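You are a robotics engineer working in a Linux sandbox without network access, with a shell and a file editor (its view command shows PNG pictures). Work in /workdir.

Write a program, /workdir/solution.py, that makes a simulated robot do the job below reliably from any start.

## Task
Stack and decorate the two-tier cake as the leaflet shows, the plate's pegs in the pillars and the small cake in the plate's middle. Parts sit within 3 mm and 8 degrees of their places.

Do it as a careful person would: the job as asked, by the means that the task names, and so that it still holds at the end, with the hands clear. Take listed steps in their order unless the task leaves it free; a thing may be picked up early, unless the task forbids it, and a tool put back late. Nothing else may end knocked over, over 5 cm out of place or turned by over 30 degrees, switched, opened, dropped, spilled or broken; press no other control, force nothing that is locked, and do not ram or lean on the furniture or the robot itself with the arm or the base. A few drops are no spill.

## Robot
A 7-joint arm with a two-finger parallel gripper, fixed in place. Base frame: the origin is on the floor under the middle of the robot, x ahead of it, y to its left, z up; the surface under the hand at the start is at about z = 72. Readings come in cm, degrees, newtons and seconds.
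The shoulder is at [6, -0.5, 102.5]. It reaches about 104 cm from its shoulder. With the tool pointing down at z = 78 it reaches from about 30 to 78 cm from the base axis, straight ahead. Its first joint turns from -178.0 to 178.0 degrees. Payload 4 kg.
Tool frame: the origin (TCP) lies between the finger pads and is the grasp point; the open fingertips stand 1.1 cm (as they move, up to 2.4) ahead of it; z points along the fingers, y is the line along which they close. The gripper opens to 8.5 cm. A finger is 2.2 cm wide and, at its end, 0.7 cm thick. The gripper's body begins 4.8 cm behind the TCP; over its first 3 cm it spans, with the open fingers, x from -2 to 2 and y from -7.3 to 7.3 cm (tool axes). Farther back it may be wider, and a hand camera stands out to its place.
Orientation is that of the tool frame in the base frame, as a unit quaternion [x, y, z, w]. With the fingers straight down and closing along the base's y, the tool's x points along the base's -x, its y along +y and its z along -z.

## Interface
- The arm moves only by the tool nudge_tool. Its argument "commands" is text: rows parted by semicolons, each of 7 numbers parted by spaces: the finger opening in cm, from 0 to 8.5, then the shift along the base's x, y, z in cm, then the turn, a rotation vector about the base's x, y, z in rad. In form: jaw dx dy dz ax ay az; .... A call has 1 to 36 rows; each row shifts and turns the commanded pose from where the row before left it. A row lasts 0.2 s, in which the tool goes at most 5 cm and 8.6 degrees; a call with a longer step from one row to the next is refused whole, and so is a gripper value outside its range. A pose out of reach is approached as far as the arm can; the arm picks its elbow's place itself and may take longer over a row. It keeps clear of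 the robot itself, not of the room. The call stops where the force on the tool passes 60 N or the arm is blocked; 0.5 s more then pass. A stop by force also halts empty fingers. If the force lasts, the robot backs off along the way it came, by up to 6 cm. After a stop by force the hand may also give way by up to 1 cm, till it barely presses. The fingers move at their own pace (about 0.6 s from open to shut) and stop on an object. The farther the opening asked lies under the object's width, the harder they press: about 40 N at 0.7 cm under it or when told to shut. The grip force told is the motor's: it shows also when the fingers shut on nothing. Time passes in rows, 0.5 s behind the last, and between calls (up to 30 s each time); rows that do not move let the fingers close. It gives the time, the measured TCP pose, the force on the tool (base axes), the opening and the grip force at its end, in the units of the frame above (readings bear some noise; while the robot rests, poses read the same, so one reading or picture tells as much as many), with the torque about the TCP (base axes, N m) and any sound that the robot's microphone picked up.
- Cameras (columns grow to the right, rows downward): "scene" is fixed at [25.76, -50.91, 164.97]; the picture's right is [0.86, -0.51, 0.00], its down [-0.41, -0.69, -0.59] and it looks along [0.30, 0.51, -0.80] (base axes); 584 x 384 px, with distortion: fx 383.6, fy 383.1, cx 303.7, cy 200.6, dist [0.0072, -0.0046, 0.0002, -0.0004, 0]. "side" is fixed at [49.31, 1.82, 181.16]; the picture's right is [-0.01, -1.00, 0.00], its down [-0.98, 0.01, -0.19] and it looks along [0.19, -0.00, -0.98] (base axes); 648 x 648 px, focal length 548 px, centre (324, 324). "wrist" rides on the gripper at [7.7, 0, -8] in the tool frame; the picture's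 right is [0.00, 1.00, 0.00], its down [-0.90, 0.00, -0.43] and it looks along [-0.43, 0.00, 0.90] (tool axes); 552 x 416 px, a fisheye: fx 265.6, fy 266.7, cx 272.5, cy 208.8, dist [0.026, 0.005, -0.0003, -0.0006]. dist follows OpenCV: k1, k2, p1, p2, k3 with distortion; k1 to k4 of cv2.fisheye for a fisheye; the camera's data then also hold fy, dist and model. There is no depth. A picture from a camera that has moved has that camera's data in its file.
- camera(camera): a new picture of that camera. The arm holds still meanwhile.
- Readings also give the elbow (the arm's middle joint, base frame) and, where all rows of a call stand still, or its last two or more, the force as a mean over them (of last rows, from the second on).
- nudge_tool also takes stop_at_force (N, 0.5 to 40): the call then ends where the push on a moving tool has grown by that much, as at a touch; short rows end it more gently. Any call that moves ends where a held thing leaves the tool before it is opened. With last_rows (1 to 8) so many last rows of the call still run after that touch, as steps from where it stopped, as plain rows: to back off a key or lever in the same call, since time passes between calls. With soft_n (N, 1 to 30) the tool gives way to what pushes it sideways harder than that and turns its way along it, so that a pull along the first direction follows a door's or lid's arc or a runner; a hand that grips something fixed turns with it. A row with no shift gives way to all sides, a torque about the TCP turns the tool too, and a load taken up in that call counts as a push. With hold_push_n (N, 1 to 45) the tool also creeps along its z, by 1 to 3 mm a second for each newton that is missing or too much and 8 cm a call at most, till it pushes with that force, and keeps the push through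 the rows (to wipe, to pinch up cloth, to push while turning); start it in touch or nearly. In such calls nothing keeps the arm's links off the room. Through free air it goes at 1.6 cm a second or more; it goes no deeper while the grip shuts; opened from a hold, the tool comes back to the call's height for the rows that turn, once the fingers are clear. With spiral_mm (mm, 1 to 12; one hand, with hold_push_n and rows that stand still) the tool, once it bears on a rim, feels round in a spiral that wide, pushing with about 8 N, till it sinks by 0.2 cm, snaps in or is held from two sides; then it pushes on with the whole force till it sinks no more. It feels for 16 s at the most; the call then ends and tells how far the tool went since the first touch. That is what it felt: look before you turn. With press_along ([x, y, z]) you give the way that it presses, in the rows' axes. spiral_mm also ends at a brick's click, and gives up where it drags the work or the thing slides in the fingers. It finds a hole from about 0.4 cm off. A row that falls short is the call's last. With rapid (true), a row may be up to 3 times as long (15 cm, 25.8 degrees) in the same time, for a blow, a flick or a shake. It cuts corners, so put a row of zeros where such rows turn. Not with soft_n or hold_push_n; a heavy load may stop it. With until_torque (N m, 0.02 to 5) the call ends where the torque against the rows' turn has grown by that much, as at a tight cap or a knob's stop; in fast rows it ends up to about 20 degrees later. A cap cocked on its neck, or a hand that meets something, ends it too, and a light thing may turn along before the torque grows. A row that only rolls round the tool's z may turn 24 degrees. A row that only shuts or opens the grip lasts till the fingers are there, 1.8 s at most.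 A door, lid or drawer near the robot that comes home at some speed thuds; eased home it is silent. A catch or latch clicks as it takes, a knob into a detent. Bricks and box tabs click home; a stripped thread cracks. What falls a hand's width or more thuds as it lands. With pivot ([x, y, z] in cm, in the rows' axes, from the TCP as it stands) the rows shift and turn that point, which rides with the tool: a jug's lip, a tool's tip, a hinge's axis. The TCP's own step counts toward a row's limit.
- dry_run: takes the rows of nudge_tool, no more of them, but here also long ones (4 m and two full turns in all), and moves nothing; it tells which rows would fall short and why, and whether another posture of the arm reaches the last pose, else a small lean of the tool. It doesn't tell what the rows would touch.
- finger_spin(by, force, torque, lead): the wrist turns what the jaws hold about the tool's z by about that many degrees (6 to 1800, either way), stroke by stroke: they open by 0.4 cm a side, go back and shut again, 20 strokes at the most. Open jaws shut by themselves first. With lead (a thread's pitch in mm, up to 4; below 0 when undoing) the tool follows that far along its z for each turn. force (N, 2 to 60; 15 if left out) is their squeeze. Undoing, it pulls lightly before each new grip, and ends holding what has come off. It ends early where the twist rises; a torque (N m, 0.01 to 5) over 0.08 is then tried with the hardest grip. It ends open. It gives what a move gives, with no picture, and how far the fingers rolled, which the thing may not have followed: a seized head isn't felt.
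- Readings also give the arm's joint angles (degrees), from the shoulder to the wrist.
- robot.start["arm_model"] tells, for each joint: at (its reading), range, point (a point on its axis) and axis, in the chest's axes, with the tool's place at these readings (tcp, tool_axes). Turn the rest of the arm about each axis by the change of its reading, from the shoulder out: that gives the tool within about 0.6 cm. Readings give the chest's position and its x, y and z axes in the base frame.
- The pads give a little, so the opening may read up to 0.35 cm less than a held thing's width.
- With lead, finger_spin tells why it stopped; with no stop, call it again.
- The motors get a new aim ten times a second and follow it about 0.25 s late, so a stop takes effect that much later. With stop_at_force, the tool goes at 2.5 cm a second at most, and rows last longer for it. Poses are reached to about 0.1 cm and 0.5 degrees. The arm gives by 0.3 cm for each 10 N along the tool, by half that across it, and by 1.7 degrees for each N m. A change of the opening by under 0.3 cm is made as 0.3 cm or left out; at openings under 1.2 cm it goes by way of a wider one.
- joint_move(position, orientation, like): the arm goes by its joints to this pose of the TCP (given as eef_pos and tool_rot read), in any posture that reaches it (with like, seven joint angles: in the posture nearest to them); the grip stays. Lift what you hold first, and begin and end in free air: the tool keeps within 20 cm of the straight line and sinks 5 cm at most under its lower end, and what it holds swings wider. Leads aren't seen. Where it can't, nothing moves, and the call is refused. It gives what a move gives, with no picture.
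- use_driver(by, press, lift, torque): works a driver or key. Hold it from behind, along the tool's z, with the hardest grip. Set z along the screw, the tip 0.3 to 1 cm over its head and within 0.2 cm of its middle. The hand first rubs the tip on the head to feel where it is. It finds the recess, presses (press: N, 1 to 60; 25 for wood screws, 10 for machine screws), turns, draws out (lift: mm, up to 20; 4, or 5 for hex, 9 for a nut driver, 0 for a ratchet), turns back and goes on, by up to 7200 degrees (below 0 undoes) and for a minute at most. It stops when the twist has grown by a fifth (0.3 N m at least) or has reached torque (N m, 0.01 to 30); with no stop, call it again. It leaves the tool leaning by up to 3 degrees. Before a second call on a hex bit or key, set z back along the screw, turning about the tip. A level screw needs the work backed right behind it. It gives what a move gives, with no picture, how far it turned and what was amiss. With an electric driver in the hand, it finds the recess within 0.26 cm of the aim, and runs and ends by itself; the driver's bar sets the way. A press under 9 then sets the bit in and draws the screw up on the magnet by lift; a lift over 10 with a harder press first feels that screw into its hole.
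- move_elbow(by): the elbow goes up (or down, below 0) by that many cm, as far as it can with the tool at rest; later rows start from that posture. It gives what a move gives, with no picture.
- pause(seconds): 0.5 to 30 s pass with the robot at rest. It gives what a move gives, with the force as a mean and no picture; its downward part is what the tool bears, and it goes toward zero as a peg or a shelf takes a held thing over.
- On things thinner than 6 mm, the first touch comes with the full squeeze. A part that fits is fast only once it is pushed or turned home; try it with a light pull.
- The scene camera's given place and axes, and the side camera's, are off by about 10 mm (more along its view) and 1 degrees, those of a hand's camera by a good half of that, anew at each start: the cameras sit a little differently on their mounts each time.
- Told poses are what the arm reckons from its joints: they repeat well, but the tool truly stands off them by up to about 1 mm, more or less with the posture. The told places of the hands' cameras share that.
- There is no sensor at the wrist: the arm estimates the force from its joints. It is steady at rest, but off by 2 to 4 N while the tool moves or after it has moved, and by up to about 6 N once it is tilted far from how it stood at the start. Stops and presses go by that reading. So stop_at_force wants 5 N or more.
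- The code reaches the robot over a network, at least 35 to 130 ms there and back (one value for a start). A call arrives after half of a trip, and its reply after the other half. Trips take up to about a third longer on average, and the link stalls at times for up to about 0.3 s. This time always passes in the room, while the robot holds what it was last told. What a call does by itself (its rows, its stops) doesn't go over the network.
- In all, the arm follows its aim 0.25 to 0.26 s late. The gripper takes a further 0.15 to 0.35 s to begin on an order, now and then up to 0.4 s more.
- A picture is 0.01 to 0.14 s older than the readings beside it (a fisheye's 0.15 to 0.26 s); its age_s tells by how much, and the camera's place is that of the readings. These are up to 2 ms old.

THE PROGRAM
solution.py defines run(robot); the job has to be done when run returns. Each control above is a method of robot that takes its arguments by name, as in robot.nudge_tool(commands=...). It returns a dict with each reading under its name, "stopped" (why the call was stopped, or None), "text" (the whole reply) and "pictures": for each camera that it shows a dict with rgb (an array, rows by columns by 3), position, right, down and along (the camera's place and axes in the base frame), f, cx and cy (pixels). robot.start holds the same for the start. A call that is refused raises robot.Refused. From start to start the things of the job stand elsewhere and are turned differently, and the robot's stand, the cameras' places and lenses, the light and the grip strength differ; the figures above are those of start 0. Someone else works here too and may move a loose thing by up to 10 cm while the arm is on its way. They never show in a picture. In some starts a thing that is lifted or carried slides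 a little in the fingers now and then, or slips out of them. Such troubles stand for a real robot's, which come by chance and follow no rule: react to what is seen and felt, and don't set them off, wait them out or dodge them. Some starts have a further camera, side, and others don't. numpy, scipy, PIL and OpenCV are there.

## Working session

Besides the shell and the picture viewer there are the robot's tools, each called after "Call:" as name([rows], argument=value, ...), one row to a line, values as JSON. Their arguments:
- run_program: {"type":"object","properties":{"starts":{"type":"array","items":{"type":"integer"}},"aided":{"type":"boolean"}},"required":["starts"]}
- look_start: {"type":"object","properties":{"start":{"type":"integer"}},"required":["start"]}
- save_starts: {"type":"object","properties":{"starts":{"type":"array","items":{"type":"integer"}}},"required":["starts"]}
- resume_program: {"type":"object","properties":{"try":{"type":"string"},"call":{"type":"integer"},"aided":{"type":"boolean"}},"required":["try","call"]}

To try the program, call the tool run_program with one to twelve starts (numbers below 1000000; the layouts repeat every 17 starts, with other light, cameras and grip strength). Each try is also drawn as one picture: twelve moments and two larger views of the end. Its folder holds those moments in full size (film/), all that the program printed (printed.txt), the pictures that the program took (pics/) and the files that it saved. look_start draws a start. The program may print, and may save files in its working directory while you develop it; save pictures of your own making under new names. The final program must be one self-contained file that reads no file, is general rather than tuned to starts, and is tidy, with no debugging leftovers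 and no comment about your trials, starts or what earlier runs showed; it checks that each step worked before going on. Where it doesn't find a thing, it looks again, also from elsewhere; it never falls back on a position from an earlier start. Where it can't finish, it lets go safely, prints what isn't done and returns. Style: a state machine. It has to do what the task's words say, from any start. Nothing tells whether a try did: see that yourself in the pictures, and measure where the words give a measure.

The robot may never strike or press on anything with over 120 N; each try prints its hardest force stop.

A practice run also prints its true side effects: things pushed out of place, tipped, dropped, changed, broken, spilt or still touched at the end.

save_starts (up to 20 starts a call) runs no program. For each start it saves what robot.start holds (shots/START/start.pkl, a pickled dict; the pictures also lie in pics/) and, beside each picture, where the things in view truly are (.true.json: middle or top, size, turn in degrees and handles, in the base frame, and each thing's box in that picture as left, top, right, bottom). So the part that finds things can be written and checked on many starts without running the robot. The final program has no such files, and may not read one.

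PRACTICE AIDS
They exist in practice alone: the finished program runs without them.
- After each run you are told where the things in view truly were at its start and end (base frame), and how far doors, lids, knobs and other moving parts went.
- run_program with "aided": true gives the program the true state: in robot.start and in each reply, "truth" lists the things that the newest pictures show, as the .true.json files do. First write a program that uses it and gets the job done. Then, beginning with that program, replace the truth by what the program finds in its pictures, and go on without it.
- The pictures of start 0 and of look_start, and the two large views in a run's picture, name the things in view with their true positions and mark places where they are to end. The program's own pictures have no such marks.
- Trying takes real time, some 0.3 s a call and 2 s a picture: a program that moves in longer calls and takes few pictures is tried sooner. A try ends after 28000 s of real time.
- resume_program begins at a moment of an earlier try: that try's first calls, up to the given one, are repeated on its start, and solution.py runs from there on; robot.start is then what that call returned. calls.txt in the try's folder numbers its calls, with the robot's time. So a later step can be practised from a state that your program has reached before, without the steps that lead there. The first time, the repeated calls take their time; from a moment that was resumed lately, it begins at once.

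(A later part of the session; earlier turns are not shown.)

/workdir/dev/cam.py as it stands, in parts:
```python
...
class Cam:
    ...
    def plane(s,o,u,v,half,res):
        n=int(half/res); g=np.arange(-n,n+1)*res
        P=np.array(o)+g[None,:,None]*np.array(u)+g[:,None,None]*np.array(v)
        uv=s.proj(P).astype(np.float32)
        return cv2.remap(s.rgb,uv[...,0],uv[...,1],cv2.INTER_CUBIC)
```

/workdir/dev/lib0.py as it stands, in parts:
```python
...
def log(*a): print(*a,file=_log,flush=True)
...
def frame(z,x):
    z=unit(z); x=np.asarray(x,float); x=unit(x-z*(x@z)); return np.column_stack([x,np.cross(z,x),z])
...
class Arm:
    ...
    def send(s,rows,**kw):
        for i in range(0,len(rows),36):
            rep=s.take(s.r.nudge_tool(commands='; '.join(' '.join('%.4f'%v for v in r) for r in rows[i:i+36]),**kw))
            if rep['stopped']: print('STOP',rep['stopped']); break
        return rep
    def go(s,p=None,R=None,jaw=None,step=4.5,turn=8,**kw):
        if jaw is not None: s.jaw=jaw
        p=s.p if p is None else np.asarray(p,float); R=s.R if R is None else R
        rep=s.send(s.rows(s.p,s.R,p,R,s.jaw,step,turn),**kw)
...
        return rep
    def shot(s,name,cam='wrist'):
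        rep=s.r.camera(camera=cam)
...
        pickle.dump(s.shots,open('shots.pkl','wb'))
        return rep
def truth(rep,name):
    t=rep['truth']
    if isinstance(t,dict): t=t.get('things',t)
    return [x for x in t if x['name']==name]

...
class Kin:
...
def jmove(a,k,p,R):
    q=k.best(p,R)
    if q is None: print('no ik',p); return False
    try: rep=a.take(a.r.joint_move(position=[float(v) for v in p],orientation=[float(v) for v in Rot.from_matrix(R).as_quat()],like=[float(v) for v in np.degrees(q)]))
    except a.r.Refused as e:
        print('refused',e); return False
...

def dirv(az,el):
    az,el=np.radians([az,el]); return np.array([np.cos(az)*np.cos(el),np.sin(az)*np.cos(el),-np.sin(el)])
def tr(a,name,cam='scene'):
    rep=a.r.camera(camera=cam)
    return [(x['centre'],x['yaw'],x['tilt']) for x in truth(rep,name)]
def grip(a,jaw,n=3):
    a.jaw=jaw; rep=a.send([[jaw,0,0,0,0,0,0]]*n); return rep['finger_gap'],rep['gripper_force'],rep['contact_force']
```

View /workdir/v/m.png

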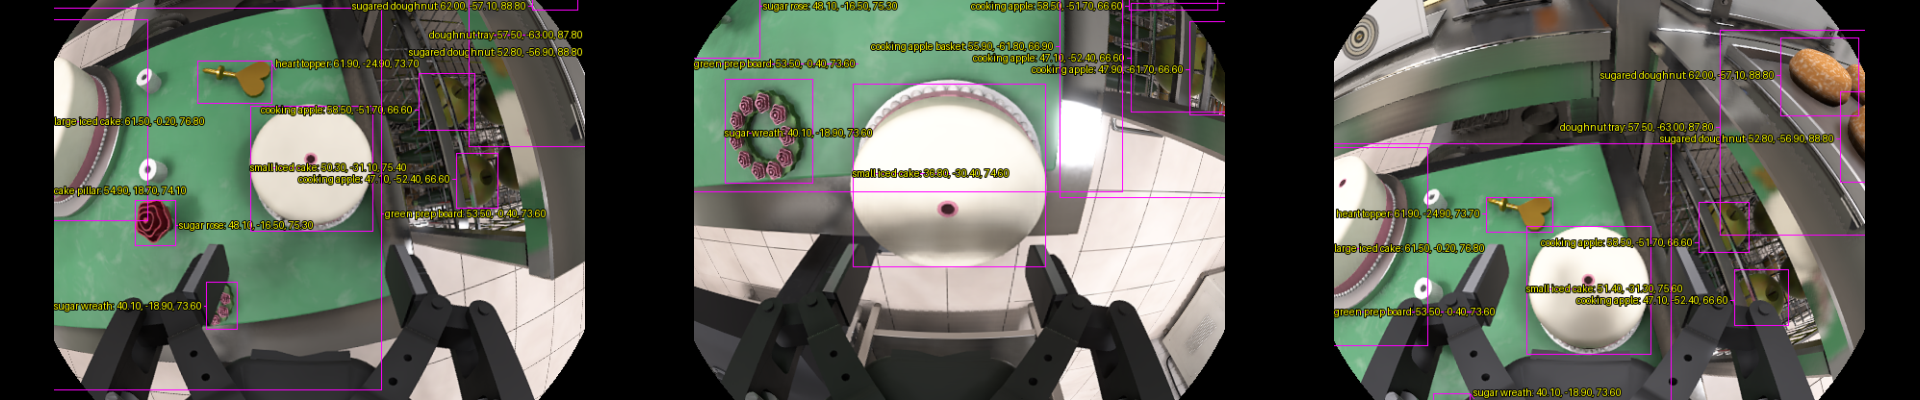

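```bash
cd /workdir && cat dev/cam.py >> dev/lib0.py && cat >> dev/lib0.py <<'EOF'
def tipz(g): return 1.1+np.sqrt(5.75**2-(3.7-(8.54-g)/2)**2)-4.4
def roundness(a,c,h):
    D=frame([0,0,-1],h); a.go([*a.p[:2],88],D); a.go([*(c-3*h)[:2],86],D); a.r.pause(seconds=4)
    rep=a.shot('round'); cam=Cam(rep['pictures']['wrist']); t=truth(rep,'small iced cake')[0]['centre']
    im=cam.plane([t[0],t[1],t[2]+2.3],np.cross(h,[0,0,1]),-h,7,0.025).astype(int)
    m=((im[...,0]>0.95*im[...,1])&(im[...,0]-im[...,2]>4)&(im[...,0]>120)).astype(np.uint8)
    m=cv2.morphologyEx(m,cv2.MORPH_OPEN,np.ones((25,25),np.uint8))
    cs=max(cv2.findContours(m,cv2.RETR_EXTERNAL,cv2.CHAIN_APPROX_NONE)[0],key=cv2.contourArea)
    x,y,w,hh=cv2.boundingRect(cs); return 'w %.2f l %.2f'%(w*.025,hh*.025)
EOF
cat > dev/e1.py <<'EOF'
def run(robot):
    a=Arm(robot); k=Kin(robot.start); N='small iced cake'
    az=0; h=dirv(az,0); el=90; e=np.radians(el)
    def E():
        t=tr(a,N,'wrist'); return (np.array(t[0][0])-a.p)@h-tipz(a.rep['finger_gap'])*np.cos(e)-1.1*np.sin(e),t[0]
    def edge():
        d,t=E(); return 'gap %.2f f %.1f %s edge %.2f Fz %.1f'%(a.rep['finger_gap'],a.rep['gripper_force'],t,d,a.rep['contact_force'][2])
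    def shut(j):
        while a.jaw>j+0.15:
            n=max(j,a.jaw-0.4) if a.jaw-j>0.65 else j
            dz=tipz(n)-tipz(a.jaw); a.jaw=n; a.send([[n,*(-dz*a.R[:,2]),0,0,0]])
    c=np.array(tr(a,N,'side')[0][0]); D=frame(dirv(az,el),h+[0,0,1.]); fw=1.1*np.cos(e)+1.1*np.sin(e)
    jmove(a,k,[*c[:2],100],D)
    print(roundness(a,c,h))
    for rep in range(2):
        c=np.array(tr(a,N,'wrist')[0][0])
        p0=np.array([c[0],c[1],76.5])-(2.0+fw)*h
        a.go(p0-2*h+[0,0,6],D); a.go(p0-2*h,D); a.go(p0,D,step=0.3); print(edge())
        for n in range(4):
            d=E()[0]
            if d<0.8: break
            shut(2*np.sqrt(4.78**2-d*d)-1.35)
            print('  shut',edge()); dz=76.5-a.p[2]
            a.jaw=8.5; a.send([[8.5,*(0.6*h+[0,0,dz/3]),0,0,0]]*3); print('  open',edge())
        shut(min(8.2,2*np.sqrt(4.78**2-d*d)-1.3)); print('  hold',edge())
        z=a.p[2]
        a.go(a.p+[0,0,2],D,step=0.4); print('  lift',edge()); robot.pause(seconds=8); a.go(a.p+[0,5,0],step=1.5); a.go(a.p+[0,-5,0],step=1.5); print('  wait',edge())
        a.go([*a.p[:2],z],D,step=0.4); grip(a,8.5,1); print('  set',edge())
        a.go(a.p-1.6*h-[0,0,1.6],D,step=0.25);  print('  back',edge())
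        a.go(a.p-2*h,D,step=0.5);  print('  back',edge())
        print(roundness(a,np.array(E()[1][0]),h))
EOF
cat dev/lib0.py dev/e1.py > solution.py
```

```text
(no output)
```

Call:
run_program(starts=[2], aided=true)

```text
start 2: the program ran to its end; ended at 127 s after 115 calls; force stops 0; side effects: none; picture: runs/013_start2/film.png
truly, at the start (base frame, cm): large iced cake middle [45.3, 1.2, 76.8], turned -89.0 degrees; cake pillar middle [52.5, 29.5, 74.1], turned -90.0 degrees; cake pillar middle [51.0, 18.2, 74.1], turned -61.0 degrees; cake pillar middle [55.2, 14.4, 74.1], turned -158.0 degrees; cake pillar middle [48.8, 14.3, 74.1], turned 121.0 degrees; sugar rose middle [31.4, 8.6, 75.3], turned 9.0 degrees; separator plate middle [35.2, 26.9, 73.7], turned 101.0 degrees; small iced cake middle [45.7, -26.5, 75.6], turned -171.0 degrees; sugar wreath middle [57.7, -26.4, 73.6], turned 110.0 degrees; heart topper middle [51.4, -12.9, 73.7], turned 56.0 degrees; green prep board middle [46.8, 1.2, 73.6], turned -89.0 degrees; pasta roller crank middle [80.3, -24.5, 92.8], turned to -0.0 degrees (shut 0.0, open 360.0); two-tier cake leaflet middle [84.5, 10.3, 100.7], turned -96.0 degrees
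truly, at the end (base frame, cm): large iced cake middle [45.3, 1.2, 76.8], turned -89.0 degrees; cake pillar middle [52.5, 29.5, 74.1], turned -90.0 degrees; cake pillar middle [51.0, 18.2, 74.1], turned -61.0 degrees; cake pillar middle [55.2, 14.4, 74.1], turned -158.0 degrees; cake pillar middle [48.8, 14.3, 74.1], turned 121.0 degrees; sugar rose middle [31.4, 8.6, 75.3], turned 9.0 degrees; separator plate middle [35.2, 26.9, 73.7], turned 101.0 degrees; small iced cake middle [62.7, -24.1, 75.6], turned 173.0 degrees; sugar wreath middle [62.4, -26.8, 23.2], turned 110.0 degrees; heart topper middle [51.4, -12.9, 73.7], turned 56.0 degrees; pasta roller crank middle [80.3, -24.5, 92.8], turned to -0.0 degrees (shut 0.0, open 360.0); green prep board middle [46.8, 1.2, 73.6], turned -89.0 degrees; sugared doughnut middle [57.0, -57.1, 88.8]; cooking apple middle [53.5, -51.7, 66.6], turned 2.0 degrees; sugared doughnut middle [47.8, -56.9, 88.8]; cooking apple middle [42.1, -52.4, 66.6], turned -8.0 degrees
truly, parts that move: pasta roller crank turns from 0 (shut) to 360 (open) degrees: -0 at the start, -0 to -0 on the way, -0 at the end; cooking apple basket slides from 0 (shut) to 250 (open) mm: 0 at the start, 0 to 0 on the way, 0 at the end
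 -26.4, 75.6], -172.0, 0) edge 1.48 Fz 1.8
STOP stopped in row 1: the held thing left the tool; the commanded pose is now the measured one
STOP stopped in row 1: the held thing left the tool; the commanded pose is now the measured one
  shut gap 8.51 f 9.7 ([50.7, -26.5, 75.7], -172.0, 0) edge 1.62 Fz -1.1
  open gap 8.56 f 1.1 ([51.8, -26.5, 75.6], -172.0, 0) edge 1.01 Fz 2.5
  hold gap 7.75 f 4.6 ([52.1, -26.5, 75.6], -171.0, 0) edge 1.26 Fz -0.7
  lift gap 7.73 f 3.1 ([52.1, -26.5, 77.2], -171.0, 19) edge 1.19 Fz -1.8
STOP stopped in row 4: the held thing left the tool; the commanded pose is now the measured one
  wait gap 7.73 f 3.6 ([52.3, -26.5, 76.7], -170.0, 13) edge 1.44 Fz -2.6
  set gap 8.51 f 0.0 ([52.8, -26.6, 75.7], -170.0, 0) edge 2.00 Fz -2.1
  back gap 8.51 f 0.1 ([52.8, -26.6, 75.6], -170.0, 0) edge 3.57 Fz -0.3
  back gap 8.51 f 0.1 ([52.8, -26.6, 75.6], -170.0, 0) edge 5.57 Fz -0.5
w 9.65 l 9.78
gap 8.51 f 0.1 ([53.0, -26.7, 75.6], -171.0, 0) edge 2.27 Fz 0.8
STOP stopped in row 1: the held thing left the tool; the commanded pose is now the measured one
  shut gap 6.92 f 3.7 ([54.0, -26.7, 75.6], -171.0, 0) edge 3.30 Fz 0.8
  open gap 8.51 f 0.7 ([54.8, -26.6, 75.6], -170.0, 0) edge 2.27 Fz 2.2
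STOP stopped in row 1: the held thing left the tool; the commanded pose is now the measured one
  shut gap 7.04 f 2.4 ([55.8, -26.6, 75.6], -171.0, 0) edge 3.23 Fz 1.9
  open gap 8.51 f 0.1 ([56.7, -26.7, 75.6], -170.0, 0) edge 2.30 Fz -0.3
STOP stopped in row 1: the held thing left the tool; the commanded pose is now the measured one
  shut gap 6.99 f 1.5 ([57.5, -26.6, 75.6], -170.0, 0) edge 3.17 Fz -0.4
  open gap 8.56 f 1.6 ([58.3, -26.6, 75.6], -169.0, 0) edge 2.21 Fz 0.3
  shut gap 7.25 f 0.0 ([58.7, -26.7, 75.6], -167.0, 0) edge 2.55 Fz -0.4
  open gap 8.56 f 1.3 ([60.0, -26.6, 75.6], -168.0, 0) edge 2.04 Fz -0.4
STOP stopped in row 1: the held thing left the tool; the commanded pose is now the measured one
  hold gap 6.60 f 10.6 ([60.5, -26.7, 75.6], -166.0, 0) edge 2.52 Fz 2.2
STOP stopped in row 2: the held thing left the tool; the commanded pose is now the measured one
  lift gap 7.20 f 1.1 ([60.8, -26.6, 75.7], -167.0, 1) edge 2.86 Fz -2.3
  wait gap 7.15 f 0.1 ([62.7, -24.1, 75.6], 173.0, 0) edge 4.77 Fz 0.1
  set gap 8.51 f 0.0 ([62.7, -24.1, 75.6], 173.0, 0) edge 4.73 Fz -0.4
  back gap 8.51 f 0.0 ([62.7, -24.1, 75.6], 173.0, 0) edge 6.37 Fz 0.1
  back gap 8.51 f 0.1 ([62.7, -24.1, 75.6], 173.0, 0) edge 8.38 Fz -0.3
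w 14.03 l 8.78
```

```bash
cd /workdir && cat > dev/e1.py <<'EOF'
def run(robot):
    a=Arm(robot); k=Kin(robot.start); N='small iced cake'
    c=np.array(tr(a,N,'side')[0][0])
    az=-20 if c[1]>-28 else 0
    h=dirv(az,0); el=24; e=np.radians(el)
    def E():
        t=tr(a,N,'wrist'); return (np.array(t[0][0])-a.p)@h-tipz(a.rep['finger_gap'])*np.cos(e)-1.1*np.sin(e),t[0]
    def edge():
        d,t=E(); return '@ gap %.2f f %.1f %s edge %.2f Fz %.1f'%(a.rep['finger_gap'],a.rep['gripper_force'],t,d,a.rep['contact_force'][2])
    def shut(j):
        n=max(1,int((a.jaw-j)/0.33)); 
        for x in np.linspace(a.jaw,j,n+1)[1:]: a.send([[x,0,0,0,0,0,0]])
        a.jaw=j
    def aim(d): return min(8.18,2*np.sqrt(4.78**2-max(d,0)**2)-1.35)
    D=frame(dirv(az,el),h+[0,0,1.]); fw=1.1*np.cos(e)+1.1*np.sin(e)
    jmove(a,k,[*c[:2],100],frame([0,0,-1],h))
    log('@',roundness(a,c,h))
    p0=np.array([c[0],c[1],76.4])-(2.0+fw)*h
    a.go(a.p+[0,0,6])
    a.go(p0-2*h+[0,0,6],D); a.go(p0-2*h,D); a.go(p0,D,step=0.3); log(edge())
    for n in range(6):
        d=E()[0]
        if d<-0.6: break
        shut(aim(d)); log('  shut',edge())
        a.jaw=8.5
        if n%2: a.send([[8.5,0,0,0,0,0,0],[8.5,*(1.5*h),0,0,0]]); log('  openB',edge())
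        else: a.send([[8.5,*(0.7*h),0,0,0]]*3); log('  openA',edge())
    shut(8.2); log('  hold',edge())
    z=a.p[2]
    a.go(a.p+[0,0,3],D,step=0.5); log('  lift',edge()); robot.pause(seconds=8); a.go(a.p+[0,5,0],step=1.5); a.go(a.p+[0,-5,0],step=1.5); log('  wait',edge())
    a.go([*a.p[:2],z],D,step=0.4); log('  set',edge())
    for n in range(6):
        d=E()[0]
        if d>2.1: break
        if n: shut(aim(d))
        a.jaw=8.5
        if n%2==0: a.send([[8.5,0,0,0,0,0,0],[8.5,*(-1.5*h),0,0,0]]); log('  backB',edge())
        else: a.send([[8.5,*(-0.7*h),0,0,0]]*3); log('  backA',edge())
    a.go(a.p-2*h,D,step=0.5);  log('  back',edge())
    a.go(a.p+[0,0,12]); a.go(a.p,frame([0,0,-1],h))
    log('@',roundness(a,np.array(E()[1][0]),h))
EOF
cat dev/lib0.py dev/e1.py > solution.py
```

```text
(no output)
```

Call:
run_program(starts=[2,5], aided=true)

```text
start 2: the program ran to its end; ended at 75 s after 70 calls; force stops 0; side effects: none; picture: runs/014_start2/film.png
truly, at the start (base frame, cm): large iced cake middle [45.3, 1.2, 76.8], turned -89.0 degrees; cake pillar middle [52.5, 29.5, 74.1], turned -90.0 degrees; cake pillar middle [51.0, 18.2, 74.1], turned -61.0 degrees; cake pillar middle [55.2, 14.4, 74.1], turned -158.0 degrees; cake pillar middle [48.8, 14.3, 74.1], turned 121.0 degrees; sugar rose middle [31.4, 8.6, 75.3], turned 9.0 degrees; separator plate middle [35.2, 26.9, 73.7], turned 101.0 degrees; small iced cake middle [45.7, -26.5, 75.6], turned -171.0 degrees; sugar wreath middle [57.7, -26.4, 73.6], turned 110.0 degrees; heart topper middle [51.4, -12.9, 73.7], turned 56.0 degrees; green prep board middle [46.8, 1.2, 73.6], turned -89.0 degrees; pasta roller crank middle [80.3, -24.5, 92.8], turned to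 -0.0 degrees (shut 0.0, open 360.0); two-tier cake leaflet middle [84.5, 10.3, 100.7], turned -96.0 degrees
truly, at the end (base frame, cm): large iced cake middle [45.3, 1.2, 76.8], turned -89.0 degrees; cake pillar middle [52.5, 29.5, 74.1], turned -90.0 degrees; cake pillar middle [51.0, 18.2, 74.1], turned -61.0 degrees; cake pillar middle [55.2, 14.4, 74.1], turned -158.0 degrees; cake pillar middle [48.8, 14.3, 74.1], turned 121.0 degrees; sugar rose middle [31.4, 8.6, 75.3], turned 9.0 degrees; separator plate middle [35.2, 26.9, 73.7], turned 101.0 degrees; small iced cake middle [45.7, -26.5, 75.6], turned -171.0 degrees; sugar wreath middle [57.7, -26.4, 73.6], turned 110.0 degrees; heart topper middle [51.4, -12.9, 73.7], turned 56.0 degrees; green prep board middle [46.8, 1.2, 73.6], turned -89.0 degrees; sugared doughnut middle [47.8, -56.9, 88.8]; cooking apple middle [42.1, -52.4, 66.6], turned -8.0 degrees; cooking apple middle [53.5, -51.7, 66.6], turned 2.0 degrees; pasta roller crank middle [80.3, -24.5, 92.8], turned to -0.0 degrees (shut 0.0, open 360.0); doughnut tray middle [52.5, -63.0, 87.8], turned -90.0 degrees
truly, parts that move: pasta roller crank turns from 0 (shut) to 360 (open) degrees: -0 at the start, -0 to -0 on the way, -0 at the end

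start 5: the program ran to its end; ended at 76 s after 69 calls; force stops 0; side effects: none; picture: runs/014_start5/film.png
truly, at the start (base frame, cm): large iced cake middle [59.2, -6.0, 76.8], turned 175.0 degrees; cake pillar middle [76.7, -9.0, 74.1], turned -99.0 degrees; cake pillar middle [74.1, 25.0, 74.1], turned 15.0 degrees; cake pillar middle [78.1, -2.4, 74.1], turned -122.0 degrees; cake pillar middle [62.9, -17.4, 74.1], turned 128.0 degrees; sugar rose middle [68.9, -37.2, 75.3], turned 10.0 degrees; separator plate middle [57.4, 16.3, 73.7], turned -136.0 degrees; small iced cake middle [55.4, -32.7, 75.6], turned -154.0 degrees; sugar wreath middle [76.3, -36.3, 73.6], turned -56.0 degrees; heart topper middle [75.1, -23.0, 73.7], turned -115.0 degrees
truly, at the end (base frame, cm): large iced cake middle [59.2, -6.0, 76.8], turned 175.0 degrees; cake pillar middle [76.7, -9.0, 74.1], turned -99.0 degrees; cake pillar middle [74.1, 25.0, 74.1], turned 15.0 degrees; cake pillar middle [78.1, -2.4, 74.1], turned -122.0 degrees; cake pillar middle [62.9, -17.4, 74.1], turned 128.0 degrees; sugar rose middle [69.9, -38.1, 74.2], turned 33.0 degrees; separator plate middle [57.4, 16.3, 73.7], turned -136.0 degrees; small iced cake middle [65.1, -32.7, 75.6], turned -158.0 degrees; sugar wreath middle [76.3, -36.3, 73.6], turned -56.0 degrees; heart topper middle [75.1, -23.0, 73.7], turned -115.0 degrees; sugared doughnut middle [67.8, -61.9, 88.8]; green prep board middle [67.7, -6.6, 73.6], turned -93.0 degrees; cooking apple middle [62.1, -57.4, 66.6], turned -8.0 degrees; cooking apple middle [73.5, -56.7, 66.6], turned 2.0 degrees; doughnut tray middle [72.5, -68.0, 87.8], turned -90.0 degrees; pasta roller crank middle [100.3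, -29.5, 92.8], turned to -0.0 degrees (shut 0.0, open 360.0)
truly, parts that move: cooking apple basket slides from 0 (shut) to 250 (open) mm: 0 at the start, 0 to 0 on the way, 0 at the end; pasta roller crank turns from 0 (shut) to 360 (open) degrees: -0 at the start, -0 to -0 on the way, -0 at the end
```

```bash
cd /workdir && for r in $(ls -d runs/* | tail -2); do echo $r; grep -h '@' $r/log.txt; done
```

```text
runs/014_start2
@ w 9.62 l 10.03
@ gap 8.51 f 0.0 ([45.7, -26.5, 75.6], -171.0, 0) edge 2.97 Fz -0.2
  shut @ gap 6.12 f 0.1 ([45.7, -26.5, 75.6], -171.0, 0) edge 2.26 Fz -0.2
  openA @ gap 8.51 f 0.1 ([45.7, -26.5, 75.6], -171.0, 0) edge 0.83 Fz -1.6
  shut @ gap 8.12 f 0.0 ([45.7, -26.5, 75.6], -171.0, 0) edge 0.68 Fz -1.7
  openB @ gap 8.51 f 0.1 ([45.7, -26.5, 75.6], -171.0, 0) edge -0.68 Fz -0.6
  hold @ gap 8.23 f 0.0 ([45.7, -26.5, 75.6], -171.0, 0) edge -0.75 Fz -0.6
  lift @ gap 8.23 f 0.0 ([45.7, -26.5, 75.6], -171.0, 0) edge -0.95 Fz -0.9
  wait @ gap 8.23 f 0.1 ([45.7, -26.5, 75.6], -171.0, 0) edge -2.66 Fz -1.4
  set @ gap 8.23 f 0.0 ([45.7, -26.5, 75.6], -171.0, 0) edge -2.67 Fz -1.9
  backB @ gap 8.51 f 0.0 ([45.7, -26.5, 75.6], -171.0, 0) edge -1.08 Fz -1.7
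  backA @ gap 8.51 f 0.0 ([45.7, -26.5, 75.6], -171.0, 0) edge 0.25 Fz -1.2
  backB @ gap 8.51 f 0.1 ([45.7, -26.5, 75.6], -171.0, 0) edge 0.54 Fz -2.4
  backA @ gap 8.51 f 0.0 ([45.7, -26.5, 75.6], -171.0, 0) edge 0.67 Fz -2.1
  backB @ gap 8.51 f 0.1 ([45.7, -26.5, 75.6], -171.0, 0) edge 0.85 Fz -2.2
  backA @ gap 8.51 f 0.1 ([45.7, -26.5, 75.6], -171.0, 0) edge 1.14 Fz -1.2
  back @ gap 8.51 f 0.1 ([45.7, -26.5, 75.6], -171.0, 0) edge 1.38 Fz -3.3
@ w 9.62 l 9.95
runs/014_start5
@ w 9.28 l 9.40
@ gap 8.53 f 0.2 ([55.5, -32.7, 75.6], -154.0, 0) edge 2.03 Fz -0.7
  shut @ gap 7.35 f 4.8 ([56.1, -32.7, 75.6], -158.0, 0) edge 2.33 Fz -1.0
  openA @ gap 8.53 f 0.0 ([57.2, -32.7, 75.6], -159.0, 0) edge 1.71 Fz -1.9
  shut @ gap 7.67 f 4.5 ([57.5, -32.7, 75.6], -160.0, 0) edge 1.67 Fz -0.1
  openB @ gap 8.55 f 0.7 ([58.8, -32.7, 75.6], -160.0, 0) edge 1.77 Fz -1.9
  shut @ gap 7.60 f 6.2 ([59.0, -32.7, 75.6], -160.0, 0) edge 1.72 Fz 1.2
  openA @ gap 8.55 f 0.1 ([60.4, -32.6, 75.7], -159.0, 0) edge 1.23 Fz -4.4
  shut @ gap 7.72 f 27.0 ([60.6, -32.7, 75.6], -159.0, 0) edge 1.17 Fz -1.2
  openB @ gap 8.55 f 2.4 ([62.0, -32.7, 75.6], -158.0, 0) edge 1.37 Fz -1.0
  shut @ gap 7.95 f 5.1 ([62.1, -32.7, 75.6], -158.0, 0) edge 1.26 Fz 1.0
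  openA @ gap 8.55 f 0.7 ([63.6, -32.7, 75.7], -157.0, 0) edge 0.87 Fz -2.9
  shut @ gap 8.12 f 3.3 ([63.8, -32.7, 75.6], -157.0, 0) edge 0.89 Fz -0.6
  openB @ gap 8.55 f 0.6 ([64.9, -32.6, 75.6], -157.0, 0) edge 0.68 Fz -1.7
  hold @ gap 8.25 f 3.9 ([65.0, -32.7, 75.6], -157.0, 0) edge 0.69 Fz -1.2
  lift @ gap 8.20 f 3.0 ([64.3, -32.7, 78.1], -156.0, 22) edge -0.08 Fz -5.2
  wait @ gap 8.20 f 2.6 ([64.3, -32.7, 78.1], -156.0, 23) edge -0.03 Fz -4.8
  set @ gap 8.25 f 4.2 ([65.1, -32.7, 75.6], -158.0, 0) edge 0.69 Fz 4.4
  backB @ gap 8.53 f 0.1 ([65.1, -32.7, 75.6], -158.0, 0) edge 2.37 Fz -2.0
  back @ gap 8.53 f 0.0 ([65.1, -32.7, 75.6], -158.0, 0) edge 4.34 Fz -0.8
@ w 9.28 l 9.35
```

```bash
cd /workdir && ls -la . dev runs start0 start0/pics && cat dev/lib0.py && cat dev/e1.py
```

```text
.:
total 44
drwxr-xr-x  8 agent agent 4096 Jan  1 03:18 .
drwxr-xr-x 22 root  root  4096 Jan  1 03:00 ..
drwxr-xr-x  2 agent agent 4096 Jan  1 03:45 dev
drwxr-xr-x  2 agent agent 4096 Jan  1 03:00 pics
drwxr-xr-x 16 agent agent 4096 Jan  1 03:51 runs
drwxr-xr-x 19 agent agent 4096 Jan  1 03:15 shots
-rw-r--r--  1 agent agent 8399 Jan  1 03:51 solution.py
drwxr-xr-x  3 agent agent 4096 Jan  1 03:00 start0
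drwxr-xr-x  2 agent agent 4096 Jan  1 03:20 v

dev:
total 32
drwxr-xr-x 2 agent agent 4096 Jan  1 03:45 .
drwxr-xr-x 8 agent agent 4096 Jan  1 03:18 ..
-rw-r--r-- 1 agent agent 1262 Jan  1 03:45 cam.py
-rw-r--r-- 1 agent agent 1939 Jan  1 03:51 e1.py
-rw-r--r-- 1 agent agent 6460 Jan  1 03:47 lib0.py
-rw-r--r-- 1 agent agent  796 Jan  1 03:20 mont.py
-rw-r--r-- 1 agent agent  676 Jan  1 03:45 t1.py

runs:
total 64
drwxr-xr-x 16 agent agent 4096 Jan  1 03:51 .
drwxr-xr-x  8 agent agent 4096 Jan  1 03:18 ..
drwxr-xr-x  3 agent agent 4096 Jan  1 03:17 002_start14
drwxr-xr-x  4 agent agent 4096 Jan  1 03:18 003_start14
drwxr-xr-x  4 agent agent 4096 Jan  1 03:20 004_start14
drwxr-xr-x  4 agent agent 4096 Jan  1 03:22 005_start14
drwxr-xr-x  4 agent agent 4096 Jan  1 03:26 006_start2
drwxr-xr-x  4 agent agent 4096 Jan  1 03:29 007_start10
drwxr-xr-x  4 agent agent 4096 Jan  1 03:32 008_start10
drwxr-xr-x  4 agent agent 4096 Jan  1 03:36 009_start10
drwxr-xr-x  4 agent agent 4096 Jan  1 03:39 010_start10
drwxr-xr-x  4 agent agent 4096 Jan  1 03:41 011_start10
drwxr-xr-x  4 agent agent 4096 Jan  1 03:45 012_start10
drwxr-xr-x  4 agent agent 4096 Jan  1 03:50 013_start2
drwxr-xr-x  4 agent agent 4096 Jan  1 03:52 014_start2
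drwxr-xr-x  4 agent agent 4096 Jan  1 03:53 014_start5

start0:
total 12
drwxr-xr-x 3 agent agent 4096 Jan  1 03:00 .
drwxr-xr-x 8 agent agent 4096 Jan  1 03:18 ..
drwxr-xr-x 2 agent agent 4096 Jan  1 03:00 pics

start0/pics:
total 1248
drwxr-xr-x 2 agent agent   4096 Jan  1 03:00 .
drwxr-xr-x 3 agent agent   4096 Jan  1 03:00 ..
-rw-r--r-- 1 agent agent    273 Jan  1  1970 000_scene.json
-rw-r--r-- 1 agent agent 343128 Jan  1  1970 000_scene.png
-rw-r--r-- 1 agent agent    195 Jan  1  1970 000_side.json
-rw-r--r-- 1 agent agent 538312 Jan  1  1970 000_side.png
-rw-r--r-- 1 agent agent    268 Jan  1  1970 000_wrist.json
-rw-r--r-- 1 agent agent 370343 Jan  1  1970 000_wrist.png
import numpy as np, pickle, math
from scipy.spatial.transform import Rotation as Rot
_log=open('log.txt','w')
def log(*a): print(*a,file=_log,flush=True)
np.set_printoptions(precision=2, suppress=True, linewidth=200)
def unit(v):
    v=np.asarray(v,float); return v/np.linalg.norm(v)
def frame(z,x):
    z=unit(z); x=np.asarray(x,float); x=unit(x-z*(x@z)); return np.column_stack([x,np.cross(z,x),z])
DOWN=frame([0,0,-1],[-1,0,0])
class Arm:
    def __init__(s,robot):
        s.r=robot; s.take(robot.start); s.jaw=8.5; s.shots=[]
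    def take(s,rep):
        s.rep=rep; s.p=np.array(rep['eef_pos'],float); s.R=Rot.from_quat(rep['tool_rot']).as_matrix()
        return rep
    def rows(s,p0,R0,p1,R1,jaw,step=4.5,turn=8):
        d=np.asarray(p1)-p0; w=Rot.from_matrix(R1@R0.T).as_rotvec()
        n=max(1,int(np.ceil(max(np.linalg.norm(d)/step,np.degrees(np.linalg.norm(w))/turn))))
        return [[jaw,*(d/n),*(w/n)]]*n
    def send(s,rows,**kw):
        for i in range(0,len(rows),36):
            rep=s.take(s.r.nudge_tool(commands='; '.join(' '.join('%.4f'%v for v in r) for r in rows[i:i+36]),**kw))
            if rep['stopped']: print('STOP',rep['stopped']); break
        return rep
    def go(s,p=None,R=None,jaw=None,step=4.5,turn=8,**kw):
        if jaw is not None: s.jaw=jaw
        p=s.p if p is None else np.asarray(p,float); R=s.R if R is None else R
        rep=s.send(s.rows(s.p,s.R,p,R,s.jaw,step,turn),**kw)
        log('go',p,'err',s.p-p,'%.2f'%np.degrees(Rot.from_matrix(R@s.R.T).magnitude()),'F',rep['contact_force'],'gap',rep['finger_gap'],rep['gripper_force'],'q',rep['joint angles'],'t',rep['t'])
        return rep
    def shot(s,name,cam='wrist'):
        rep=s.r.camera(camera=cam)
        s.shots.append(dict(name=name,pic=rep['pictures'][cam],p=s.p,R=s.R,truth=rep.get('truth'),gap=s.rep["finger_gap"],q=s.rep["joint angles"]))
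        pickle.dump(s.shots,open('shots.pkl','wb'))
        return rep
def truth(rep,name):
    t=rep['truth']
    if isinstance(t,dict): t=t.get('things',t)
    return [x for x in t if x['name']==name]

def rodrigues(axis,ang):
    x,y,z=axis; K=np.array([[0,-z,y],[z,0,-x],[-y,x,0]])
    return np.eye(3)+math.sin(ang)*K+(1-math.cos(ang))*K@K
class Kin:
    def __init__(s,start):
        m=start['arm_model']; c=np.array(start['chest position'],float)
        s.q0=np.radians(m['at']); s.pt=np.array(m['point'],float)+c; s.ax=np.array([unit(v) for v in m['axis']])
        s.tcp=np.array(m['tcp'],float)+c; s.R0=Rot.from_quat(start['tool_rot']).as_matrix(); s.lim=np.radians(m['range'])
    def fk(s,q):
        R=np.eye(3); t=np.zeros(3); P=[];A=[]
        for i in range(7):
            P.append(R@s.pt[i]+t); A.append(R@s.ax[i])
            Ri=rodrigues(s.ax[i],q[i]-s.q0[i]); t=R@(s.pt[i]-Ri@s.pt[i])+t; R=R@Ri
        return R@s.tcp+t,R@s.R0,np.array(P),np.array(A)
    def ik(s,p,R,q):
        q=np.array(q,float)
        for it in range(60):
            pp,RR,P,A=s.fk(q)
            e=np.r_[p-pp,30*Rot.from_matrix(R@RR.T).as_rotvec()]
            if np.linalg.norm(e)<0.02: return q
            J=np.vstack([np.cross(A,pp-P).T,30*A.T]); J[:,2]*=0.2
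            dq=J.T@np.linalg.solve(J@J.T+np.eye(6)*2,e); dq[2]*=0.2
            q=np.clip(q+dq*min(1,0.4/np.abs(dq).max()),s.lim[:,0]+.03,s.lim[:,1]-.03)
        return None
    def best(s,p,R):
        az=math.atan2(p[1],p[0]-6); sols=[]
        for q5 in (0,-1.5,1.5):
          for q6 in (1.2,-1.0):
            for q7 in (-2,0,2):
                q=s.ik(np.array(p,float),R,[az,.6,0,1.3,q5,q6,q7])
                if q is not None: sols.append(q)
        if not sols: return None
        return min(sols,key=lambda q:abs(q[2])*2+abs(q[4])+max(0,abs(q[6])-2.6)*3)
def jmove(a,k,p,R):
    q=k.best(p,R)
    if q is None: print('no ik',p); return False
    try: rep=a.take(a.r.joint_move(position=[float(v) for v in p],orientation=[float(v) for v in Rot.from_matrix(R).as_quat()],like=[float(v) for v in np.degrees(q)]))
    except a.r.Refused as e:
        print('refused',e); return False
    log('jmove',np.degrees(q),rep['joint angles'],a.p-p,rep['t'],rep['stopped']); return True

def dirv(az,el):
    az,el=np.radians([az,el]); return np.array([np.cos(az)*np.cos(el),np.sin(az)*np.cos(el),-np.sin(el)])
def tr(a,name,cam='scene'):
    rep=a.r.camera(camera=cam)
    return [(x['centre'],x['yaw'],x['tilt']) for x in truth(rep,name)]
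def grip(a,jaw,n=3):
    a.jaw=jaw; rep=a.send([[jaw,0,0,0,0,0,0]]*n); return rep['finger_gap'],rep['gripper_force'],rep['contact_force']
import numpy as np, cv2
class Cam:
    def __init__(s,pic):
        s.rgb=pic['rgb']; s.c=np.array(pic['position'],float); s.R=np.column_stack([pic['right'],pic['down'],pic['along']])
        s.f=np.array([pic['f'],pic.get('fy',pic['f'])]); s.pp=np.array([pic['cx'],pic['cy']]); s.k=np.array(pic.get('dist',[0,0,0,0,0]),float); s.fish=pic.get('model')=='fisheye'
    def proj(s,P):
        q=(np.asarray(P,float)-s.c)@s.R; r=np.hypot(q[...,0],q[...,1])+1e-9
        if s.fish:
            t=np.arctan2(r,q[...,2]); t2=t*t; d=t*(1+t2*(s.k[0]+t2*(s.k[1]+t2*(s.k[2]+t2*s.k[3]))))
        else:
            t=r/q[...,2]; d=t*(1+s.k[0]*t*t+s.k[1]*t**4)
        return q[...,:2]*(d/r)[...,None]*s.f+s.pp
    def ray(s,uv):
        m=(np.asarray(uv,float)-s.pp)/s.f; d=np.hypot(m[...,0],m[...,1])+1e-9; t=d.copy()
        for _ in range(8): t2=t*t; t=d/(1+t2*(s.k[0]+t2*(s.k[1]+t2*(s.k[2]+t2*s.k[3]))))
        v=np.concatenate([m*(np.sin(t)/d)[...,None],np.cos(t)[...,None]],-1)
        return v@s.R.T
    def plane(s,o,u,v,half,res):
        n=int(half/res); g=np.arange(-n,n+1)*res
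        P=np.array(o)+g[None,:,None]*np.array(u)+g[:,None,None]*np.array(v)
        uv=s.proj(P).astype(np.float32)
        return cv2.remap(s.rgb,uv[...,0],uv[...,1],cv2.INTER_CUBIC)
def tipz(g): return 1.1+np.sqrt(5.75**2-(3.7-(8.54-g)/2)**2)-4.4
def roundness(a,c,h):
    D=frame([0,0,-1],h); a.go([*a.p[:2],88],D); a.go([*(c-3*h)[:2],86],D); a.r.pause(seconds=4)
    rep=a.shot('round'); cam=Cam(rep['pictures']['wrist']); t=truth(rep,'small iced cake')[0]['centre']
    im=cam.plane([t[0],t[1],t[2]+2.3],np.cross(h,[0,0,1]),-h,7,0.025).astype(int)
    m=((im[...,0]>0.95*im[...,1])&(im[...,0]-im[...,2]>4)&(im[...,0]>120)).astype(np.uint8)
    m=cv2.morphologyEx(m,cv2.MORPH_OPEN,np.ones((25,25),np.uint8))
    cs=max(cv2.findContours(m,cv2.RETR_EXTERNAL,cv2.CHAIN_APPROX_NONE)[0],key=cv2.contourArea)
    x,y,w,hh=cv2.boundingRect(cs); return 'w %.2f l %.2f'%(w*.025,hh*.025)
def run(robot):
    a=Arm(robot); k=Kin(robot.start); N='small iced cake'
    c=np.array(tr(a,N,'side')[0][0])
    az=-20 if c[1]>-28 else 0
    h=dirv(az,0); el=24; e=np.radians(el)
    def E():
        t=tr(a,N,'wrist'); return (np.array(t[0][0])-a.p)@h-tipz(a.rep['finger_gap'])*np.cos(e)-1.1*np.sin(e),t[0]
    def edge():
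        d,t=E(); return '@ gap %.2f f %.1f %s edge %.2f Fz %.1f'%(a.rep['finger_gap'],a.rep['gripper_force'],t,d,a.rep['contact_force'][2])
    def shut(j):
        n=max(1,int((a.jaw-j)/0.33)); 
        for x in np.linspace(a.jaw,j,n+1)[1:]: a.send([[x,0,0,0,0,0,0]])
        a.jaw=j
    def aim(d): return min(8.18,2*np.sqrt(4.78**2-max(d,0)**2)-1.35)
    D=frame(dirv(az,el),h+[0,0,1.]); fw=1.1*np.cos(e)+1.1*np.sin(e)
    jmove(a,k,[*c[:2],100],frame([0,0,-1],h))
    log('@',roundness(a,c,h))
    p0=np.array([c[0],c[1],76.4])-(2.0+fw)*h
    a.go(a.p+[0,0,6])
    a.go(p0-2*h+[0,0,6],D); a.go(p0-2*h,D); a.go(p0,D,step=0.3); log(edge())
    for n in range(6):
        d=E()[0]
        if d<-0.6: break
        shut(aim(d)); log('  shut',edge())
        a.jaw=8.5
        if n%2: a.send([[8.5,0,0,0,0,0,0],[8.5,*(1.5*h),0,0,0]]); log('  openB',edge())
        else: a.send([[8.5,*(0.7*h),0,0,0]]*3); log('  openA',edge())
    shut(8.2); log('  hold',edge())
    z=a.p[2]
    a.go(a.p+[0,0,3],D,step=0.5); log('  lift',edge()); robot.pause(seconds=8); a.go(a.p+[0,5,0],step=1.5); a.go(a.p+[0,-5,0],step=1.5); log('  wait',edge())
    a.go([*a.p[:2],z],D,step=0.4); log('  set',edge())
    for n in range(6):
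        d=E()[0]
        if d>2.1: break
        if n: shut(aim(d))
        a.jaw=8.5
        if n%2==0: a.send([[8.5,0,0,0,0,0,0],[8.5,*(-1.5*h),0,0,0]]); log('  backB',edge())
        else: a.send([[8.5,*(-0.7*h),0,0,0]]*3); log('  backA',edge())
    a.go(a.p-2*h,D,step=0.5);  log('  back',edge())
    a.go(a.p+[0,0,12]); a.go(a.p,frame([0,0,-1],h))
    log('@',roundness(a,np.array(E()[1][0]),h))
```

View /workdir/start0/pics/000_scene.png

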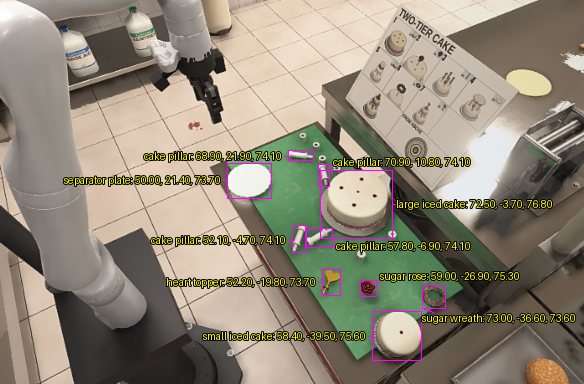

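```bash
cd /workdir && cat dev/mont.py dev/cam.py && ls v runs/004_start14 runs/014_start5 && python3 dev/mont.py runs/004_start14/shots.pkl "range(0,12)" 3 1 && cat shots/0/*.true.json | head -50; ls shots/0
```

```text
import cv2,numpy as np,pickle,sys
def mont(ims,cols,out,labels=None):
    h=max(i.shape[0] for i in ims); w=max(i.shape[1] for i in ims)
    rows=(len(ims)+cols-1)//cols; M=np.zeros((rows*h,cols*w,3),np.uint8)
    for n,i in enumerate(ims):
        y,x=n//cols*h,n%cols*w; M[y:y+i.shape[0],x:x+i.shape[1]]=i if i.ndim==3 else i[...,None]
        if labels: cv2.putText(M,str(labels[n]),(x+4,y+14),0,0.5,(255,255,0),1)
    cv2.imwrite(out,M[...,::-1])
if __name__=='__main__':
    S=pickle.load(open(sys.argv[1],'rb')); idx=eval(sys.argv[2]); cols=int(sys.argv[3]); sc=float(sys.argv[4]) if len(sys.argv)>4 else 1
    mont([cv2.resize(S[i]['pic']['rgb'],None,fx=sc,fy=sc,interpolation=cv2.INTER_CUBIC if sc>1 else cv2.INTER_AREA) for i in idx],cols,'v/m.png',[f"{i} {S[i]['name']}" for i in idx])
import numpy as np, cv2
class Cam:
    def __init__(s,pic):
        s.rgb=pic['rgb']; s.c=np.array(pic['position'],float); s.R=np.column_stack([pic['right'],pic['down'],pic['along']])
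        s.f=np.array([pic['f'],pic.get('fy',pic['f'])]); s.pp=np.array([pic['cx'],pic['cy']]); s.k=np.array(pic.get('dist',[0,0,0,0,0]),float); s.fish=pic.get('model')=='fisheye'
    def proj(s,P):
        q=(np.asarray(P,float)-s.c)@s.R; r=np.hypot(q[...,0],q[...,1])+1e-9
        if s.fish:
            t=np.arctan2(r,q[...,2]); t2=t*t; d=t*(1+t2*(s.k[0]+t2*(s.k[1]+t2*(s.k[2]+t2*s.k[3]))))
        else:
            t=r/q[...,2]; d=t*(1+s.k[0]*t*t+s.k[1]*t**4)
        return q[...,:2]*(d/r)[...,None]*s.f+s.pp
    def ray(s,uv):
        m=(np.asarray(uv,float)-s.pp)/s.f; d=np.hypot(m[...,0],m[...,1])+1e-9; t=d.copy()
        for _ in range(8): t2=t*t; t=d/(1+t2*(s.k[0]+t2*(s.k[1]+t2*(s.k[2]+t2*s.k[3]))))
        v=np.concatenate([m*(np.sin(t)/d)[...,None],np.cos(t)[...,None]],-1)
        return v@s.R.T
    def plane(s,o,u,v,half,res):
        n=int(half/res); g=np.arange(-n,n+1)*res
        P=np.array(o)+g[None,:,None]*np.array(u)+g[:,None,None]*np.array(v)
        uv=s.proj(P).astype(np.float32)
        return cv2.remap(s.rgb,uv[...,0],uv[...,1],cv2.INTER_CUBIC)
runs/004_start14:
calls.txt
film
film.png
pics
printed.txt
shots.pkl
solution.py

runs/014_start5:
calls.txt
film
film.png
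log.txt
pics
printed.txt
shots.pkl
solution.py

v:
leaf0.png
m.png
mat0.png
side0.png
side1.png
side2.png
pics
start.pklcat: 'shots/0/*.true.json': No such file or directory
```

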